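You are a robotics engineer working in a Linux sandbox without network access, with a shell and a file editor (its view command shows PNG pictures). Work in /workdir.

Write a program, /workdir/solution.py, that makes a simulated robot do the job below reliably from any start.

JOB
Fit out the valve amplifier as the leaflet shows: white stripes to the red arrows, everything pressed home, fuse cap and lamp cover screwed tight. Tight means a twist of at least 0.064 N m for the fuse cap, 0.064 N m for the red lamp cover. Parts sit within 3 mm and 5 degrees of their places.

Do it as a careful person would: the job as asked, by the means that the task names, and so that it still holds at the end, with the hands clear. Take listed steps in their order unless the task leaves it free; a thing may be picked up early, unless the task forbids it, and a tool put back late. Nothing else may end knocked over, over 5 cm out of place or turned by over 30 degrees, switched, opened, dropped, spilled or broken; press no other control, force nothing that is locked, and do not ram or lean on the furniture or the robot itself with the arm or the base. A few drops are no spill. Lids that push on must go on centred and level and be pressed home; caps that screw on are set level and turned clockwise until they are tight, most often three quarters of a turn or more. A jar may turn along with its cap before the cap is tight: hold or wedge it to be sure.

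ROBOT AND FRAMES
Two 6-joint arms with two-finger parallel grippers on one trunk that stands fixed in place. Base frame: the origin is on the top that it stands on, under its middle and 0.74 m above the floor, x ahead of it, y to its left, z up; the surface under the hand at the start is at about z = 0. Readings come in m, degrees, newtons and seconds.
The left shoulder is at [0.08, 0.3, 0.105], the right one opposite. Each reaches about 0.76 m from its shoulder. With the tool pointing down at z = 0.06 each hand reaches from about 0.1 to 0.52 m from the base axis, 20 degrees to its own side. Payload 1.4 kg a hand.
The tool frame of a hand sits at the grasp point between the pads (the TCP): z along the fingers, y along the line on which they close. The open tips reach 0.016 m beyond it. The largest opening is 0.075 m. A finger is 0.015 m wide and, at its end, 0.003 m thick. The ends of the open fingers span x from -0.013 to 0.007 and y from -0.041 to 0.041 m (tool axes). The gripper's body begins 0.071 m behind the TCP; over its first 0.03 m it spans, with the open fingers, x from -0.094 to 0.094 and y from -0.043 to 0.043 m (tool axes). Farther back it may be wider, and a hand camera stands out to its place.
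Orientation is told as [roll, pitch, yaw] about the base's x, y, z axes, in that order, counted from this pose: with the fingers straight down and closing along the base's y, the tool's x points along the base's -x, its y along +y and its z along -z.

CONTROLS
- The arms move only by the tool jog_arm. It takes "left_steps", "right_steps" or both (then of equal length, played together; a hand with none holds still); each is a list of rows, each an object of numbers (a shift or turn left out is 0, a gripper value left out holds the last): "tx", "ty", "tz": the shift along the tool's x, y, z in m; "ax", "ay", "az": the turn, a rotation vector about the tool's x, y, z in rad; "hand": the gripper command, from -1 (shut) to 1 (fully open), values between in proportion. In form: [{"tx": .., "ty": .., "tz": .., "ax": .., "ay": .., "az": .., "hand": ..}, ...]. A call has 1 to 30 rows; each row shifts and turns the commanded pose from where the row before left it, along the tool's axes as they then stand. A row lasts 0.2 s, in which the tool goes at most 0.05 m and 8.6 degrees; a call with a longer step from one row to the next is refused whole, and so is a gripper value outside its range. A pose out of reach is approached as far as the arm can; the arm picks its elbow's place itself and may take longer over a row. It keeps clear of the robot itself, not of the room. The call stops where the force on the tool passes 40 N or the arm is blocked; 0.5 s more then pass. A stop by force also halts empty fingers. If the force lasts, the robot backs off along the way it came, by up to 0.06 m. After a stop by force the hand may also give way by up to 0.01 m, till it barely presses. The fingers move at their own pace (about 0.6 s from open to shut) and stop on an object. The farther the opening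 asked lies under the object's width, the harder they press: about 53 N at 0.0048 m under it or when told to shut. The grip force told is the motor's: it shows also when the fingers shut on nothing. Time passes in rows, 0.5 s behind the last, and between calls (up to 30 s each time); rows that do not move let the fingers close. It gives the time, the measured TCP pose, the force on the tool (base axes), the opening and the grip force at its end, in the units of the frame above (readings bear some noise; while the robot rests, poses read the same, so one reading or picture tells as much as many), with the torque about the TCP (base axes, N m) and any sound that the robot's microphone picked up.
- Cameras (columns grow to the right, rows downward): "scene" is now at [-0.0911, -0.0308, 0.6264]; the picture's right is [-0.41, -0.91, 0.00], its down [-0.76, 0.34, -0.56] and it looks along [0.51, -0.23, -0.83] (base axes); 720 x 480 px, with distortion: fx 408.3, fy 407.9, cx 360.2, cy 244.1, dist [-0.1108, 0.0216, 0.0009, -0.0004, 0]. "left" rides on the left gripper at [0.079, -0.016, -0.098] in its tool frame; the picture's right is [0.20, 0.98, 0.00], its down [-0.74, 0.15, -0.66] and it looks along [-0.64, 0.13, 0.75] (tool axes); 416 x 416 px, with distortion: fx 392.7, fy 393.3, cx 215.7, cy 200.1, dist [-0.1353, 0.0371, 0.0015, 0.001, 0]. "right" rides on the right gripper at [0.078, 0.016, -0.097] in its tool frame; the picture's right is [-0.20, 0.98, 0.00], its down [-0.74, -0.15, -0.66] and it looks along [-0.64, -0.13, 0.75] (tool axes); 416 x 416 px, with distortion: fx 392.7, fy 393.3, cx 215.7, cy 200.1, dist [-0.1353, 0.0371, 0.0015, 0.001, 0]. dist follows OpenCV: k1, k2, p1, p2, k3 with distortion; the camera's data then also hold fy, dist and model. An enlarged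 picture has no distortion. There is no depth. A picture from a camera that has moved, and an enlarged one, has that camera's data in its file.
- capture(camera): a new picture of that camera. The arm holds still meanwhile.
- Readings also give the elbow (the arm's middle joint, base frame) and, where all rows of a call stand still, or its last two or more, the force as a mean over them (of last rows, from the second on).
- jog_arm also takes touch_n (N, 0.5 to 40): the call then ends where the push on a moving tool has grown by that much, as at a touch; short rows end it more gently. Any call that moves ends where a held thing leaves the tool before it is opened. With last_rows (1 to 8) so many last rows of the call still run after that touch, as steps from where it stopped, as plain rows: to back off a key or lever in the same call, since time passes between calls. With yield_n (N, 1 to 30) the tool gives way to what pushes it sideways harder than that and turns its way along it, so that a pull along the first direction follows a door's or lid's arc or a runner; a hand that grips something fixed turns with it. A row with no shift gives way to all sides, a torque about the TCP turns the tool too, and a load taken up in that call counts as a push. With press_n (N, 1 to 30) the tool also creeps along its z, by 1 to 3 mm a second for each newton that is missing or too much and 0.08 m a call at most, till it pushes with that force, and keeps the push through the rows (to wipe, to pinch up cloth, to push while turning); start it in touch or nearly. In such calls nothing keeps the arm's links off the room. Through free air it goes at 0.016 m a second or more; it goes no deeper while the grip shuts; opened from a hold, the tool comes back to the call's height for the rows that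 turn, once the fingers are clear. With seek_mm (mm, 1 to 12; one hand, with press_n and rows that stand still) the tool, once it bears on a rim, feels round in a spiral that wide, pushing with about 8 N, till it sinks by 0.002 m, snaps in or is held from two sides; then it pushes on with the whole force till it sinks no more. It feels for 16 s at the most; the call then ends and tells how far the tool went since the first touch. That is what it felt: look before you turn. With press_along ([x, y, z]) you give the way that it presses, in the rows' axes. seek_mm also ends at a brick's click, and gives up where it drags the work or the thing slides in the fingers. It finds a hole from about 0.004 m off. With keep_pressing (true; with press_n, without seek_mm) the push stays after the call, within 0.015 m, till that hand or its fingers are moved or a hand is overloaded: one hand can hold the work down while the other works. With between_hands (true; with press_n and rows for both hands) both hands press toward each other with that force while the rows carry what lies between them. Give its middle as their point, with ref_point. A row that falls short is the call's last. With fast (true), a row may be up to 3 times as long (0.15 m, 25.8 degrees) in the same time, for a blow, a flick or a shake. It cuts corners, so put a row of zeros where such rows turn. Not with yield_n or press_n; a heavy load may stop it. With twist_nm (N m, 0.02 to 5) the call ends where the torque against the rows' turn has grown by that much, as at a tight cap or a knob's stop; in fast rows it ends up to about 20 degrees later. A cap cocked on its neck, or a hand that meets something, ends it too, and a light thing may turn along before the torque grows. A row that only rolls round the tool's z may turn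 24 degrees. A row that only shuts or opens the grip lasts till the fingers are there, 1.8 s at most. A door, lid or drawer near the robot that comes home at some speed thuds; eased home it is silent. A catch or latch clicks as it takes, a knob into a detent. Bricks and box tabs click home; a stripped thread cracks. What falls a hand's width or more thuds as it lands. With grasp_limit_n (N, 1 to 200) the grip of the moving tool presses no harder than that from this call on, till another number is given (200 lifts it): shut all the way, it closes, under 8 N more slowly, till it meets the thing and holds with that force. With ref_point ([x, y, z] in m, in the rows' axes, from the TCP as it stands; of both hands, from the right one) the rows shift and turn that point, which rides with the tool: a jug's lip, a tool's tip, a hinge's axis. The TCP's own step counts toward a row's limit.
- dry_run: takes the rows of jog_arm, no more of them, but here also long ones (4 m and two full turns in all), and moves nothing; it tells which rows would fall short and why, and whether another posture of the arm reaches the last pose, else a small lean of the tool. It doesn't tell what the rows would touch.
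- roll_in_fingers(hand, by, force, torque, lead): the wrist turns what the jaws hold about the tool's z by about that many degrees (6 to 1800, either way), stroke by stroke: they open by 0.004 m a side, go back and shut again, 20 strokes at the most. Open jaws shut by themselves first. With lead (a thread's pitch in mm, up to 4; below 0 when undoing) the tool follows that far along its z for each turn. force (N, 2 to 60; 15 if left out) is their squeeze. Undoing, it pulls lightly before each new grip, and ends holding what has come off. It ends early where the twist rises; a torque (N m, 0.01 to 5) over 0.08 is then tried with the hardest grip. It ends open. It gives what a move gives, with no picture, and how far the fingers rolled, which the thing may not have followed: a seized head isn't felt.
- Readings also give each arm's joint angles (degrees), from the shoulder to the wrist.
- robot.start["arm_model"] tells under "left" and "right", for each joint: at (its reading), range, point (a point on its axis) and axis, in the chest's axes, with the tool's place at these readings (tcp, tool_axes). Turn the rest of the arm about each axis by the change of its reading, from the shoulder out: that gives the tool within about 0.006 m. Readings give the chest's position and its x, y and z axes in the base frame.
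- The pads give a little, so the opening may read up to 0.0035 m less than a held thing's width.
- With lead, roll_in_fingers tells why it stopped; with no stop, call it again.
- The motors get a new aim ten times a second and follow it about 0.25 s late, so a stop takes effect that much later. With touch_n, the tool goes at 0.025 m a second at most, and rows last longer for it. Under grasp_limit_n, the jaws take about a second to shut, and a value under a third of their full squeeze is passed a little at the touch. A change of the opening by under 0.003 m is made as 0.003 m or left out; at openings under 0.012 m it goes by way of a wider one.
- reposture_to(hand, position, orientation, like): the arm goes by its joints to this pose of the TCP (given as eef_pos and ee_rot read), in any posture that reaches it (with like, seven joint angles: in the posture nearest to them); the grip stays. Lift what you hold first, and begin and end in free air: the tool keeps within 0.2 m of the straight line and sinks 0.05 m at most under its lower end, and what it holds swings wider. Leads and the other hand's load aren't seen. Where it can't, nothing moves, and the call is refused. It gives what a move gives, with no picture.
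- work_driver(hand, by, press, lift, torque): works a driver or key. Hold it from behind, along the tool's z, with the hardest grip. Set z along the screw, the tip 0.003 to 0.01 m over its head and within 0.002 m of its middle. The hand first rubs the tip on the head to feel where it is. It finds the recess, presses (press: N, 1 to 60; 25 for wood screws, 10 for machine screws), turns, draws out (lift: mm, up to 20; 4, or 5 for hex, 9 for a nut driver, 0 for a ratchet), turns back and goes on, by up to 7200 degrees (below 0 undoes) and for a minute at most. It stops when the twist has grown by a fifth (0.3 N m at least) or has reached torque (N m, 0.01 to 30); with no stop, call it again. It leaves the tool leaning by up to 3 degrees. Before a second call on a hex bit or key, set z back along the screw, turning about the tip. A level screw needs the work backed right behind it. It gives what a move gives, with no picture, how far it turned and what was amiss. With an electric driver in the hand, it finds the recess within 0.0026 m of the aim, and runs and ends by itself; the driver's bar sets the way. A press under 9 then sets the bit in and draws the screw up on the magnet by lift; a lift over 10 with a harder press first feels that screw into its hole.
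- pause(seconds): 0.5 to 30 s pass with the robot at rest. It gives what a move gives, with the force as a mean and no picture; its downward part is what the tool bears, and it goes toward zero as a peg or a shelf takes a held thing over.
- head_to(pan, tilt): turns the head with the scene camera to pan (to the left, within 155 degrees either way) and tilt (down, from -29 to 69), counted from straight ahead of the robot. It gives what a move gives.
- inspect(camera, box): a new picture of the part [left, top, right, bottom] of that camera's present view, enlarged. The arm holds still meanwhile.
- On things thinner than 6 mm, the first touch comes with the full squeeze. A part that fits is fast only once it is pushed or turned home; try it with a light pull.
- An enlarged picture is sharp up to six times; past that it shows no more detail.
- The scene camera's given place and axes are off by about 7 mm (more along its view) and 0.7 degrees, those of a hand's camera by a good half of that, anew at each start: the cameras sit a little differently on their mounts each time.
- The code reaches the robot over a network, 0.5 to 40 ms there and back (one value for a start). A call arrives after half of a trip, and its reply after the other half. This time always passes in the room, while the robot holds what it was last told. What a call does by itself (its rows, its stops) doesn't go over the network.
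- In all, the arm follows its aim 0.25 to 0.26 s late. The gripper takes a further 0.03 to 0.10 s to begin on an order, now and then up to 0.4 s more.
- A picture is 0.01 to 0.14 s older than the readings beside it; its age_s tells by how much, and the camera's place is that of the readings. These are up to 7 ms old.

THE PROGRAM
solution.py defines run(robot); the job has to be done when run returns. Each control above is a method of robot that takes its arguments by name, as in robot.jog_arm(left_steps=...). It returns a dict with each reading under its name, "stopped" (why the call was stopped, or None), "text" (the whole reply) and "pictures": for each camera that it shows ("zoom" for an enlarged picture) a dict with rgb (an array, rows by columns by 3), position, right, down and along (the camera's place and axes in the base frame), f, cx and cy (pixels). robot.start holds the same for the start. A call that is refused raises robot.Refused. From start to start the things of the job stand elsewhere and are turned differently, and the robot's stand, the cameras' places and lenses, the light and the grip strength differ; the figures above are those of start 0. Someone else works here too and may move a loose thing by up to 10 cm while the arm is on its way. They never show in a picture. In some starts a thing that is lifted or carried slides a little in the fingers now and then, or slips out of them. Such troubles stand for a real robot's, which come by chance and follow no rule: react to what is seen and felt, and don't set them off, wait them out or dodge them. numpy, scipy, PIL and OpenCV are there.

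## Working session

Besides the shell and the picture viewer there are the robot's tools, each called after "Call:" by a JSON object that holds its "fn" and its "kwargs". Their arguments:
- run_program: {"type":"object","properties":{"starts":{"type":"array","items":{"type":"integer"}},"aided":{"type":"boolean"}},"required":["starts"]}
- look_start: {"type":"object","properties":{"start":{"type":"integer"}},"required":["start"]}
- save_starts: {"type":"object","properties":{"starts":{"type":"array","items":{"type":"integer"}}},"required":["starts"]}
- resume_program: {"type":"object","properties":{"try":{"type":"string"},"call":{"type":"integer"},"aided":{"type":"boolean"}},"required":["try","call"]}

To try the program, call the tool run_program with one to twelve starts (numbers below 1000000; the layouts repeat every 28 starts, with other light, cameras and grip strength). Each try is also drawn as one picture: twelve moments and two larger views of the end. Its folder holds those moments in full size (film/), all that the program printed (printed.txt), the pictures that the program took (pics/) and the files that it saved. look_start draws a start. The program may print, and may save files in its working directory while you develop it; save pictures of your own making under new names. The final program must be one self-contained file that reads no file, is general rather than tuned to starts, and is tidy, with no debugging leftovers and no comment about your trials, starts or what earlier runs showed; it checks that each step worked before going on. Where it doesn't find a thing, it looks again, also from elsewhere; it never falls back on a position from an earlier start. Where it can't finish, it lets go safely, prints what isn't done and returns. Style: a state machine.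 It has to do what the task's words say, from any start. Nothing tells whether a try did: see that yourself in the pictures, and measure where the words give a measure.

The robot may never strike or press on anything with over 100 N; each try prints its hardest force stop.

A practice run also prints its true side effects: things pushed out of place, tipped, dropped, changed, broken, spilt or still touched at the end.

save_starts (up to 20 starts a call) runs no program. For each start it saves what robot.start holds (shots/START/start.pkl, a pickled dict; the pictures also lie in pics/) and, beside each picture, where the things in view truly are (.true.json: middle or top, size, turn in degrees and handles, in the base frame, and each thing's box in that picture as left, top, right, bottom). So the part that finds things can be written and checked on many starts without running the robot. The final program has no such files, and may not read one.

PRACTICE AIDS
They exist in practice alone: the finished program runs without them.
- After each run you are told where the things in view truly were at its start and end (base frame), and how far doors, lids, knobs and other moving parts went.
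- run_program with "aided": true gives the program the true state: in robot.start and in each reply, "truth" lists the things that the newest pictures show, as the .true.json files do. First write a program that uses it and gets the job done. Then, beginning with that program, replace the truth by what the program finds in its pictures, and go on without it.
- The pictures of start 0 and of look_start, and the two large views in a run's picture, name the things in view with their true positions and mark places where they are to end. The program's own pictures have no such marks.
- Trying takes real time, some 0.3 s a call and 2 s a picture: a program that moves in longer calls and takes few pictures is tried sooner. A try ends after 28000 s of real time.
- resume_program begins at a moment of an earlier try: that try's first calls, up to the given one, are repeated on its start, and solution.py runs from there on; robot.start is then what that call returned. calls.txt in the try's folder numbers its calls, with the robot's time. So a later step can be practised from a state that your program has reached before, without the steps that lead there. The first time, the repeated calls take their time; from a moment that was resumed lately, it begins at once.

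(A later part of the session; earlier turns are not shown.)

Call:
{"fn": "run_program", "kwargs": {"starts": [1,2,9,4,21], "aided": true}}

```text
start 1: the program ran to its end; ended at 36 s after 856 calls; force stops 0; side effects: none; picture: runs/024_start1/film.png
truly, at the start (base frame, m): white fuse middle [0.268, -0.538, 0.024], turned -90.0 degrees; tall valve middle [0.533, 0.03, 0.015], turned -57.0 degrees; tall valve middle [0.157, 0.087, 0.015], turned -118.0 degrees; rectifier valve middle [0.512, -0.041, 0.018], turned -169.0 degrees; blue capacitor middle [0.347, 0.122, 0.017], turned 86.0 degrees; blue capacitor middle [0.483, -0.178, 0.017], turned -32.0 degrees; short valve middle [0.171, -0.176, 0.014], turned 6.0 degrees; short valve middle [0.122, -0.045, 0.014], turned 176.0 degrees; short valve middle [0.055, -0.114, 0.014], turned -87.0 degrees; valve shield middle [0.58, -0.596, 0.017], turned -179.0 degrees; valve shield middle [0.419, -0.601, 0.026], turned -160.0 degrees; valve shield middle [0.484, -0.266, 0.018], turned 77.0 degrees; fuse cap middle [0.606, -0.634, 0.009], turned 49.0 degrees; red lamp cover middle [0.325, -0.543, 0.016], turned 108.0 degrees; cream knob middle [0.144, -0.321, 0.009], turned 171.0 degrees; cream knob middle [0.329, -0.702, 0.009], turned 132.0 degrees
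truly, at the end (base frame, m): tall valve middle [0.157, 0.087, 0.015], turned -118.0 degrees; blue capacitor middle [0.347, 0.122, 0.017], turned 86.0 degrees; short valve middle [0.171, -0.176, 0.014], turned 6.0 degrees; short valve middle [0.122, -0.045, 0.014], turned 176.0 degrees; short valve middle [0.055, -0.114, 0.014], turned -87.0 degrees; valve shield middle [0.58, -0.596, 0.017], turned -179.0 degrees; valve shield middle [0.419, -0.601, 0.026], turned -160.0 degrees; valve shield middle [0.484, -0.266, 0.018], turned 77.0 degrees; red lamp cover middle [0.325, -0.543, 0.016], turned 108.0 degrees; cream knob middle [0.329, -0.702, 0.009], turned 132.0 degrees; cream knob middle [0.129, -0.518, 0.009], turned 10.0 degrees; valve rack middle [0.36, 0.01, 0.011], turned -90.0 degrees; amplifier chassis middle [0.345, -0.28, 0.062], turned -90.0 degrees; red t-shirt middle [0.44, 0.229, 0.028], its own corners (two of the hem, then the upper outer ends) [[0.377, 0.247, 0.002], [0.406, 0.16, 0.002], [0.436, 0.133, 0.001], [0.396, 0.311, 0.001]], the middle of its top edge [0.539, 0.208, 0.002], 20% lying open

start 2: the program ran to its end; ended at 538 s after 412 calls; force stops 0; side effects: none; picture: runs/024_start2/film.png
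truly, at the start (base frame, m): white fuse middle [0.268, -0.188, 0.024], turned -90.0 degrees; pilot bulb middle [0.397, -0.225, 0.021], turned 85.0 degrees; tall valve middle [0.161, 0.404, 0.015], turned 171.0 degrees; tall valve middle [0.391, 0.329, 0.058], turned -90.0 degrees; rectifier valve middle [0.204, 0.466, 0.017], turned 93.0 degrees; blue capacitor middle [0.514, 0.323, 0.017], turned -17.0 degrees; blue capacitor middle [0.47, 0.249, 0.017], turned 152.0 degrees; short valve middle [0.206, 0.201, 0.014], turned -166.0 degrees; short valve middle [0.136, 0.022, 0.014], turned 166.0 degrees; short valve middle [0.573, 0.398, 0.014], turned 95.0 degrees; valve shield middle [0.549, -0.231, 0.018], turned -41.0 degrees; valve shield middle [0.472, -0.112, 0.018], turned -27.0 degrees; valve shield middle [0.049, -0.149, 0.018], turned 138.0 degrees; fuse cap middle [0.145, -0.227, 0.009], turned 176.0 degrees; red lamp cover middle [0.281, -0.217, 0.016], turned 15.0 degrees; cream knob middle [0.439, -0.354, 0.009], turned -171.0 degrees
truly, at the end (base frame, m): pilot bulb middle [0.397, -0.225, 0.021], turned 85.0 degrees; tall valve middle [0.403, 0.106, 0.095], turned -90.0 degrees; tall valve middle [0.403, 0.168, 0.095], turned -90.0 degrees; rectifier valve middle [0.403, 0.04, 0.1], turned -90.0 degrees; blue capacitor middle [0.339, 0.01, 0.086], turned -88.0 degrees; blue capacitor middle [0.266, 0.389, 0.049], turned -86.0 degrees; short valve middle [0.206, 0.201, 0.014], turned -166.0 degrees; short valve middle [0.136, 0.022, 0.014], turned 166.0 degrees; short valve middle [0.573, 0.398, 0.014], turned 95.0 degrees; valve shield middle [0.549, -0.231, 0.018], turned -41.0 degrees; valve shield middle [0.472, -0.112, 0.018], turned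 -27.0 degrees
approach: the tall valve does not show from above the hold
insert: the rectifier valve does not go in
carry: the left arm did not get through its move: stopped in row 6 (left hand): the held thing left the tool; the commanded pose is now the measured one
Not done: step 3, a blue capacitor.

start 9: the program ran to its end; ended at 712 s after 482 calls; force stops 0; side effects: amp small is still touched; picture: runs/024_start9/film.png
truly, at the start (base frame, m): pilot bulb middle [0.204, -0.451, 0.013], turned -40.0 degrees; tall valve middle [0.157, 0.105, 0.015], turned -64.0 degrees; tall valve middle [0.215, -0.051, 0.015], turned -37.0 degrees; rectifier valve middle [0.391, 0.141, 0.063], turned -90.0 degrees; blue capacitor middle [0.502, 0.074, 0.017], turned 174.0 degrees; blue capacitor middle [0.47, 0.202, 0.017], turned -90.0 degrees; short valve middle [0.216, -0.116, 0.014], turned -12.0 degrees; short valve middle [0.088, -0.063, 0.014], turned 120.0 degrees; short valve middle [0.553, 0.141, 0.014], turned 88.0 degrees; valve shield middle [0.375, -0.453, 0.026], turned -65.0 degrees; valve shield middle [0.255, -0.612, 0.018], turned 108.0 degrees; valve shield middle [0.613, -0.49, 0.018], turned 109.0 degrees; fuse cap middle [0.191, -0.267, 0.009], turned 89.0 degrees; red lamp cover middle [0.22, -0.193, 0.009], turned 111.0 degrees; cream knob middle [0.145, -0.216, 0.009], turned -39.0 degrees; cream knob middle [0.471, -0.592, 0.009], turned -14.0 degrees
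truly, at the end (base frame, m): tall valve middle [0.157, 0.105, 0.015], turned -64.0 degrees; tall valve middle [0.215, -0.051, 0.015], turned -37.0 degrees; rectifier valve middle [0.386, 0.14, 0.063], turned -91.0 degrees; blue capacitor middle [0.501, 0.074, 0.017], turned 174.0 degrees; blue capacitor middle [0.47, 0.202, 0.017], turned -90.0 degrees; short valve middle [0.216, -0.116, 0.014], turned -12.0 degrees; short valve middle [0.284, 0.089, 0.059], turned 73.0 degrees; short valve middle [0.553, 0.141, 0.014], turned 88.0 degrees; fuse cap middle [0.191, -0.267, 0.009], turned 89.0 degrees; red lamp cover middle [0.22, -0.193, 0.009], turned 111.0 degrees; cream knob middle [0.145, -0.216, 0.009], turned -39.0 degrees; valve rack middle [0.354, 0.11, 0.011], turned -91.0 degrees; amplifier chassis middle [0.345, -0.18, 0.062], turned -90.0 degrees; red t-shirt middle [0.44, 0.329, 0.028], its own corners (two of the hem, then the upper outer ends) [[0.377, 0.347, 0.002], [0.406, 0.26, 0.002], [0.436, 0.233, 0.001], [0.396, 0.411, 0.001]], the middle of its top edge [0.539, 0.308, 0.002], 20% lying open; amplifier leaflet middle [0.604, -0.187, 0.133], turned -92.0 degrees
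set_down: the short valve does not go in
set_down: the short valve does not go in
set_down: the short valve does not go in
set_down: the short valve does not go in
set_down: the short valve does not go in
set_down: the short valve does not go in
set_down: the short valve does not go in
set_down: the short valve does not go in
set_down: the short valve does not go in
set_down: the short valve does not go in
set_down: the short valve does not go in
CRASH

start 4: the program ran to its end; ended at 609 s after 350 calls; force stops 0; side effects: none; picture: runs/024_start4/film.png
truly, at the start (base frame, m): white fuse middle [0.268, -0.338, 0.024], turned -90.0 degrees; tall valve middle [0.242, 0.317, 0.015], turned 75.0 degrees; tall valve middle [0.391, 0.179, 0.058], turned -90.0 degrees; rectifier valve middle [0.152, -0.003, 0.017], turned 77.0 degrees; blue capacitor middle [0.542, 0.299, 0.017], turned 40.0 degrees; blue capacitor middle [0.484, 0.081, 0.016], turned -121.0 degrees; short valve middle [0.157, 0.156, 0.014], turned -141.0 degrees; short valve middle [0.477, 0.036, 0.014], turned -117.0 degrees; short valve middle [0.568, 0.19, 0.014], turned 21.0 degrees; valve shield middle [0.217, -0.225, 0.018], turned -174.0 degrees; valve shield middle [0.443, -0.517, 0.018], turned -42.0 degrees; valve shield middle [0.551, -0.402, 0.018], turned 106.0 degrees; red lamp cover middle [0.341, -0.298, 0.013], turned 91.0 degrees; cream knob middle [0.369, -0.507, 0.009], turned 46.0 degrees; cream knob middle [0.137, -0.215, 0.009], turned 85.0 degrees; cream knob middle [0.485, -0.282, 0.009], turned 18.0 degrees
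truly, at the end (base frame, m): white fuse middle [0.277, -0.164, 0.073], turned -137.0 degrees; pilot bulb middle [0.277, -0.226, 0.07], turned 34.0 degrees; tall valve middle [0.242, 0.317, 0.015], turned 75.0 degrees; tall valve middle [0.391, 0.179, 0.058], turned -90.0 degrees; rectifier valve middle [0.152, -0.003, 0.017], turned 77.0 degrees; blue capacitor middle [0.542, 0.299, 0.017], turned 40.0 degrees; blue capacitor middle [0.484, 0.081, 0.016], turned -121.0 degrees; short valve middle [0.157, 0.156, 0.014], turned -141.0 degrees; short valve middle [0.477, 0.036, 0.014], turned -117.0 degrees; short valve middle [0.568, 0.19, 0.014], turned 21.0 degrees; valve shield middle [0.217, -0.225, 0.018], turned -174.0 degrees; valve shield middle [0.443, -0.517, 0.018], turned -42.0 degrees; valve shield middle [0.551, -0.402, 0.018], turned 106.0 degrees; fuse cap middle [0.277, -0.164, 0.084], turned -10.0 degrees; red lamp cover middle [0.341, -0.298, 0.013], turned 91.0 degrees; cream knob middle [0.369, -0.507, 0.009], turned 46.0 degrees
approach: no pilot bulb shows where it was expected
fasten: the fuse cap does not get tight
fasten: the right arm did not get through its move: stopped in row 18 (right hand): the held thing left the tool; the commanded pose is now the measured one
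fasten: the right arm did not get through its move: stopped in row 18 (right hand): the held thing left the tool; the commanded pose is now the measured one
fasten: the fuse cap does not get tight
Not done: step 7, a fuse cap.
Not done: step 7, a red lamp cover.

start 21: the program ran to its end; ended at 440 s after 347 calls; force stops 0; side effects: none; picture: runs/024_start21/film.png
truly, at the start (base frame, m): white fuse middle [0.268, -0.438, 0.024], turned -90.0 degrees; pilot bulb middle [0.15, -0.422, 0.013], turned -31.0 degrees; tall valve middle [0.61, 0.127, 0.015], turned -128.0 degrees; tall valve middle [0.161, 0.035, 0.015], turned -110.0 degrees; rectifier valve middle [0.391, 0.141, 0.063], turned -90.0 degrees; blue capacitor middle [0.52, 0.073, 0.017], turned 46.0 degrees; blue capacitor middle [0.321, 0.224, 0.017], turned 57.0 degrees; short valve middle [0.123, 0.136, 0.014], turned -162.0 degrees; short valve middle [0.215, -0.051, 0.014], turned -10.0 degrees; short valve middle [0.141, -0.127, 0.014], turned -12.0 degrees; valve shield middle [0.511, -0.458, 0.018], turned -5.0 degrees; valve shield middle [0.155, -0.595, 0.018], turned -126.0 degrees; valve shield middle [0.478, -0.322, 0.018], turned -86.0 degrees; fuse cap middle [0.406, -0.476, 0.017], turned 62.0 degrees; red lamp cover middle [0.355, -0.532, 0.017], turned 27.0 degrees; cream knob middle [0.147, -0.47, 0.009], turned 122.0 degrees
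truly, at the end (base frame, m): pilot bulb middle [0.195, -0.549, 0.013], turned 29.0 degrees; tall valve middle [0.61, 0.127, 0.015], turned -128.0 degrees; tall valve middle [0.161, 0.035, 0.015], turned -110.0 degrees; rectifier valve middle [0.391, 0.141, 0.063], turned -90.0 degrees; blue capacitor middle [0.52, 0.073, 0.017], turned 46.0 degrees; blue capacitor middle [0.321, 0.224, 0.017], turned 57.0 degrees; short valve middle [0.123, 0.136, 0.014], turned -162.0 degrees; short valve middle [0.215, -0.051, 0.014], turned -10.0 degrees; short valve middle [0.141, -0.127, 0.014], turned -12.0 degrees; valve shield middle [0.478, -0.322, 0.018], turned -86.0 degrees; cream knob middle [0.277, -0.08, 0.068], turned 99.0 degrees; cream knob middle [0.277, -0.028, 0.068], turned -82.0 degrees; cream knob middle [0.277, -0.132, 0.068], turned -129.0 degrees
approach: no cream knob shows where it was expected
Not done: step 8, a cream knob.
```

```bash
cd /workdir; ls; wc -l src/*; ls runs | tail -20
```

```text
bak
build.sh
dev
mont.py
pics
runs
shots
solution.py
src
start0
   194 src/10_geometry.py
   331 src/20_calibration.py
   215 src/30_rig.py
   244 src/40_space.py
   319 src/50_parts.py
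   401 src/60_vision.py
   187 src/65_edges.py
   336 src/70_plan.py
   299 src/80_eyes.py
   238 src/85_hands.py
   273 src/90_job.py
  3037 total
020_start1
020_start24
020_start8
021_start0
021_start2
021_start24
021_start8
022_start3
022_start4
022_start5
022_start9
023_start0
023_start1
023_start2
023_start3
024_start1
024_start2
024_start21
024_start4
024_start9
```

```bash
cd /workdir; cat src/85_hands.py
```

```text
# ----------------------------------------------------------------------------
# Taking parts, putting them down and fitting them
# ----------------------------------------------------------------------------

SCREWING_SQUEEZE, TIGHT_TWIST, MOST_TURNS = 20.0, 0.15, 4
SLANT, LIGHT_PUSH, ENTRY_TRIES = 12 * DEG, 2.0, 8


def pinched(kind, grip):
    """How a part sits in the tool's frame once the pads have centred it and squared it up."""
    foot, axis = grip[:3, 3], grip[:3, 2].copy()
    crosswise = abs(axis[1]) < 0.6
    height = np.clip((np.array([0, 0, TIP_Z - 0.005]) - foot) @ axis, 0, kind.length) if crosswise else kind.length / 2
    pinch = (foot + height * axis) * (1, 0, 1)
    axis = unit(axis * (1, not crosswise, 1))
    return along_axis(axis, pinch - height * axis, grip[:3, 0]), height


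class Hands:
    """The work of the hand that holds a part."""

    def __init__(self, rig, bench, arms, eyes):
        self.rig, self.bench, self.arms, self.eyes = rig, bench, arms, eyes
        self.opening, self.width = FULL_OPENING, 0.0

    def settle_at(self, tool, speed=0.06, tolerance=0.0015):
        """Glides to a pose and makes up for what the arm stays short of it."""
        rig, side = self.rig, self.arms.side
        lead = rig.lead_toward(side, tool)
        rig.glide(side, tool, speed, lead)
        if np.linalg.norm(rig.tool(side)[:3, 3] - tool[:3, 3]) > tolerance:
            rig.glide(side, tool, speed, np.clip(lead + joints_for(side, tool) - rig.joints(side), -3 * JOINT_LAG, 3 * JOINT_LAG))

    def come_to(self, pick):
        """Brings the open hand from just short of a hold into it."""
        rig, side = self.rig, pick.side
        self.opening = pick.opening
        if abs(rig.aim[side] - pick.opening) > 0.002:
            rig.set_fingers(side, pick.opening)
        rig.glide(side, shifted(pick.tool, 0.7 * pick.way))
        self.settle_at(pick.tool)

    def take(self, part, pick):
        rig, arms, side = self.rig, self.arms, pick.side
        self.come_to(pick)
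        rig.set_fingers(side, 0.0)
        grip, height = pinched(part.kind, inverse(rig.tool(side)) @ part.frame)
        self.width = rig.width(side)
        if not part.kind.radius_at(height) < self.width < pick.opening - 0.003:
            raise Trouble(f"the fingers did not close on the {part.kind.name}")
        arms.held, arms.grip, part.handled = part, grip, True

    def holds(self):
        return self.arms.held is not None and self.rig.width(self.arms.side) > 0.6 * self.width

    def make_sure_of_hold(self):
        if not self.holds():
            raise Trouble(f"the {self.arms.held.kind.name} has slipped out of the fingers")

    def lift(self, straight):
        """Draws the part straight up by so much, or else takes the best way into the clear."""
        rig, side = self.rig, self.arms.side
        tool = rig.tool(side)
        way = straight * UP if straight else way_off(rig.calibration, self.arms.router(side, self.width), tool, HOVER)[0]
        rig.glide(side, shifted(tool, way), 0.06)
        self.arms.follow()
        self.make_sure_of_hold()

    def let_go(self):
        rig, arms, part = self.rig, self.arms, self.arms.held
        rig.ease(arms.side)
        rig.set_fingers(arms.side, self.opening)
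        arms.held = None
        self.back_off(part)

    def back_off(self, part):
        rig, side = self.rig, self.arms.side
        tool = rig.tool(side)
        way, _ = way_from(rig.calibration, self.bench, part, side, self.opening, tool)
        rig.glide(side, shifted(tool, way))

    def put_back(self, pick):
        """Returns what the hand holds to where it was taken."""
        self.settle_at(pick.tool, 0.04, 0.004)
        self.arms.follow()
        self.let_go()

    def lookouts(self, place, frame):
        """Tool poses from which to aim at a place: right over it, or first drawn back if the part would hide it."""
        arms, calibration = self.arms, self.rig.calibration
        over = shifted(frame, place.lift * UP) @ inverse(arms.grip)
        if isinstance(place, (Hole, Seat)) and over[2, 0] > 0.45:
            tools = shifted(over, np.array([[0.0], [0.02]]) * UP - (0.026 + arms.held.kind.radius) * unit(over[:3, 0] * (1, 1, 0)))
            yield from tools[room_for(calibration, arms.router(arms.side, self.width), tools) > 0.005][:1]
        yield over

    def aim(self, place, frame, level=None):
        """Looks at the held part and its place; returns the pose in which it is to end there."""
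        bench, part, foot = self.bench, self.arms.held, frame[:3, 3]
        self.make_sure_of_hold()
        if isinstance(place, Rest):
            sight = self.eyes.look_in_hand(level=level)
            if isinstance(place, Hole):
                bench.rack = fit_rack(sight, bench.rack, 0.008)[0]
                foot = bench.hole_near(foot)
        else:
            post = np.array([*foot[:2], DECK_Z])
            sight = self.eyes.look_in_hand(post + 0.01 * np.vstack([circle(4), 2.5 * UP]), level)
            if place.holder:
                foot = foot + self.eyes.find_holder(sight, place.holder, post) - post
        keyed = isinstance(place, Seat) and part.kind.stripe
        return along_axis(frame[:3, 2], foot, (frame if keyed else part.frame)[:3, 0])

    def line_up(self, place, frame):
        """Moves the part until it shows right over its place; returns the pose in which it is to end."""
        rig, arms = self.rig, self.arms
        for _ in range(3):
            frame = self.aim(place, frame)
            column = shifted(frame @ inverse(arms.grip), np.linspace(place.lift, 0, 4)[:, None] * UP)
            step = step_between(rig.tool(arms.side), column[0])
            room = room_for(rig.calibration, empty_hand(arms.side, self.width, self.bench.obstacles([arms.held])), column)
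            if room.min() < 0 or np.linalg.norm(step[3:]) > 30 * DEG:
                raise Trouble(f"the {arms.held.kind.name} sits too differently in the fingers")
            if np.linalg.norm(step[:3]) < 0.005 and np.linalg.norm(step[3:]) < 5 * DEG:
                break
            rig.glide(arms.side, column[0], lead=rig.lead_toward(arms.side, column[0]))
        return frame

    def lower_in(self, place, frame, again):
        """Lowers the part straight toward its pose; returns whether it has got past the rim."""
        rig, arms = self.rig, self.arms
        above = shifted(frame, (place.rim + (0.003 if again else 0.004) - frame[2, 3]) * UP) @ inverse(arms.grip)
        descent = Descent(rig, arms.side, arms.grip[:3, 3], above)
        descent.hover_at(above, place.play / 2)
        return descent.feel_down(place.rim, frame[2, 3]) < place.rim - min(0.4 * (place.rim - frame[2, 3]), 0.006)

    def slanted(self, place, frame, way, tilt, along, height):
        """The tool's pose with the part leaning by a share of the slant, and its foot so far along a way and so high."""
        turn = Rotation.from_rotvec(tilt * np.copysign(SLANT, place.slide) * np.cross(UP, way)).as_matrix()
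        return pose(turn @ frame[:3, :3], np.append(frame[:2, 3], height) + along * way) @ inverse(self.arms.grip)

    def slides(self, place, frame):
        """The ways along which the arm has room to slide the part in."""
        arms, reach = self.arms, abs(place.slide)
        ahead = unit(np.cross(self.rig.tool(arms.side)[:3, 1], UP))
        router = empty_hand(arms.side, self.width, self.bench.obstacles([arms.held]))
        ways = [ahead, -ahead, np.cross(UP, ahead), np.cross(ahead, UP)] if reach else []
        return [way for way in ways if room_for(self.rig.calibration, router, np.array(
            [self.slanted(place, frame, way, 1, along, place.rim + up) for along, up in ((-reach, 0.01), (reach / 2, -0.003))])).min() > 0.002]

    def slide_in(self, place, frame, way):
        """Draws the leaning part over the rim until its edge catches in the hole, and rights it; returns whether it is in."""
        rig, side, foot, reach = self.rig, self.arms.side, self.arms.grip[:3, 3], abs(place.slide)

        def posture(tilt, along, height, force=0 * UP):
            return bent(side, joints_for(side, self.slanted(place, frame, way, tilt, along * reach, height)), foot, force)

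        top = place.rim + 0.003 + 1.5 * reach * np.sin(SLANT)
        above, near = posture(1, -1, top + 0.005), posture(1, -1, top)
        lead = np.clip(near - above, -JOINT_LAG, JOINT_LAG)
        downward = [near, posture(1, -1, (top + place.rim) / 2), posture(1, -1, place.rim - 0.001),
                    posture(1, -1, place.rim - 0.001, -LIGHT_PUSH / 2 * UP)]
        rig.jog(side, [posture(0.5, -0.5, top + 0.003), above, above, *(downward + lead)])
        touch = min(apply(rig.tool(side), foot)[2], place.rim + 0.002) - 0.001
        rig.jog(side, [posture(1, 1.4 * share - 1, touch, LIGHT_PUSH * (share * way - UP)) for share in (0.25, 0.5, 0.75, 1)]
                + [posture(tilt, 0.4, touch - 0.002 * (1 - tilt), LIGHT_PUSH * (way - UP)) for tilt in (0.75, 0.5, 0.25, 0, 0)])
        height = rig.push(side, foot, 2 * LIGHT_PUSH)
        if height > max(touch - 0.0028, place.rim - 0.005):
            return False
        rig.glide(side, shifted(rig.tool(side), min(frame[2, 3] - height - 0.001, -0.002) * UP), 0.025)
        return apply(rig.tool(side), foot)[2] < max(touch - 0.0055, frame[2, 3] + 0.003)

    def feed_in(self, place, frame):
        """Gets the part past the rim of its place in light touches, with a new look after each miss."""
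        offsets = np.vstack([np.zeros((2, 3)), 1.5 * place.play * circle(6)])
        for attempt in range(ENTRY_TRIES):
            ways = self.slides(place, frame)
            if self.slide_in(place, frame, ways[attempt % len(ways)]) if ways else self.lower_in(place, shifted(frame, offsets[attempt]), attempt):
                return
            frame = self.aim(place, frame, place.rim)
        raise Trouble(f"the {self.arms.held.kind.name} does not go in")

    def put_down(self, rest, frame):
        arms, part = self.arms, self.arms.held
        frame = self.line_up(rest, frame)
        if isinstance(rest, Hole):
            self.feed_in(rest, frame)
        else:
            self.settle_at(shifted(frame, -0.0015 * UP) @ inverse(arms.grip), 0.04, 0.004)
        self.make_sure_of_hold()
        arms.follow()
        part.move_to(frame[:3, 3], frame[:3, 2])
        part.examined = frame[2, 2] > 0.99
        self.let_go()

    def press_home(self, seat):
        """Pushes ever harder until the part snaps in, if it is one that does, or else has come down to its level."""
        rig, arms, snaps = self.rig, self.arms, seat.push > 10
        for force in (9, 18, seat.push, seat.push + 4, seat.push + 8) if snaps else (seat.push, 2 * seat.push):
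            if "snap" in rig.heard if snaps else apply(rig.tool(arms.side), arms.grip[:3, 3])[2] < seat.level + 0.002:
                return
            rig.push(arms.side, arms.grip[:3, 3], force)
            self.make_sure_of_hold()
        arms.follow()
        if "snap" not in rig.heard if snaps else arms.held.frame[2, 3] > seat.level + 0.004:
            raise Trouble(f"the {arms.held.kind.name} does not go home")

    def insert(self, seat, frame):
        part = self.arms.held
        frame = self.line_up(seat, frame)
        if part.kind.stripe and not part.stripe_seen:
            raise Trouble(f"the stripe of the {part.kind.name} does not show")
        self.rig.heard = ""
        self.feed_in(seat, frame)
        self.press_home(seat)
        return frame

    def screw_tight(self, part, pick, arc):
        """Turns a cap clockwise in strokes along an arc of tool poses, until it resists in strokes that follow each other."""
        rig, side = self.rig, pick.side
        ahead, back = joints_for(side, shifted(arc, -0.003 * UP)), joints_for(side, arc)
        self.come_to(pick)
        turned, stops = 0.0, 0
        while turned < MOST_TURNS * 2 * np.pi:
            rig.set_fingers(side, 0.0, SCREWING_SQUEEZE)
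            if not part.kind.radius < rig.width(side) < pick.opening - 0.003:
                raise Trouble(f"the fingers did not close on the {part.kind.name}")
            stopped = rig.jog(side, ahead, twist_nm=TIGHT_TWIST)["stopped"]
            at = int(np.argmin(sweep(ahead, rig.joints(side))))
            turned += at * ARC_STEP
            stops = 0 if not stopped else stops + 1 if at < 7 else 1
            rig.set_fingers(side, pick.opening)
            if stops >= (2 if turned > np.pi else 4):
                return self.back_off(part)
            rig.jog(side, np.concatenate([back[at::-2], back[[0, 0]]]), fast=True)
        raise Trouble(f"the {part.kind.name} does not get tight")
```

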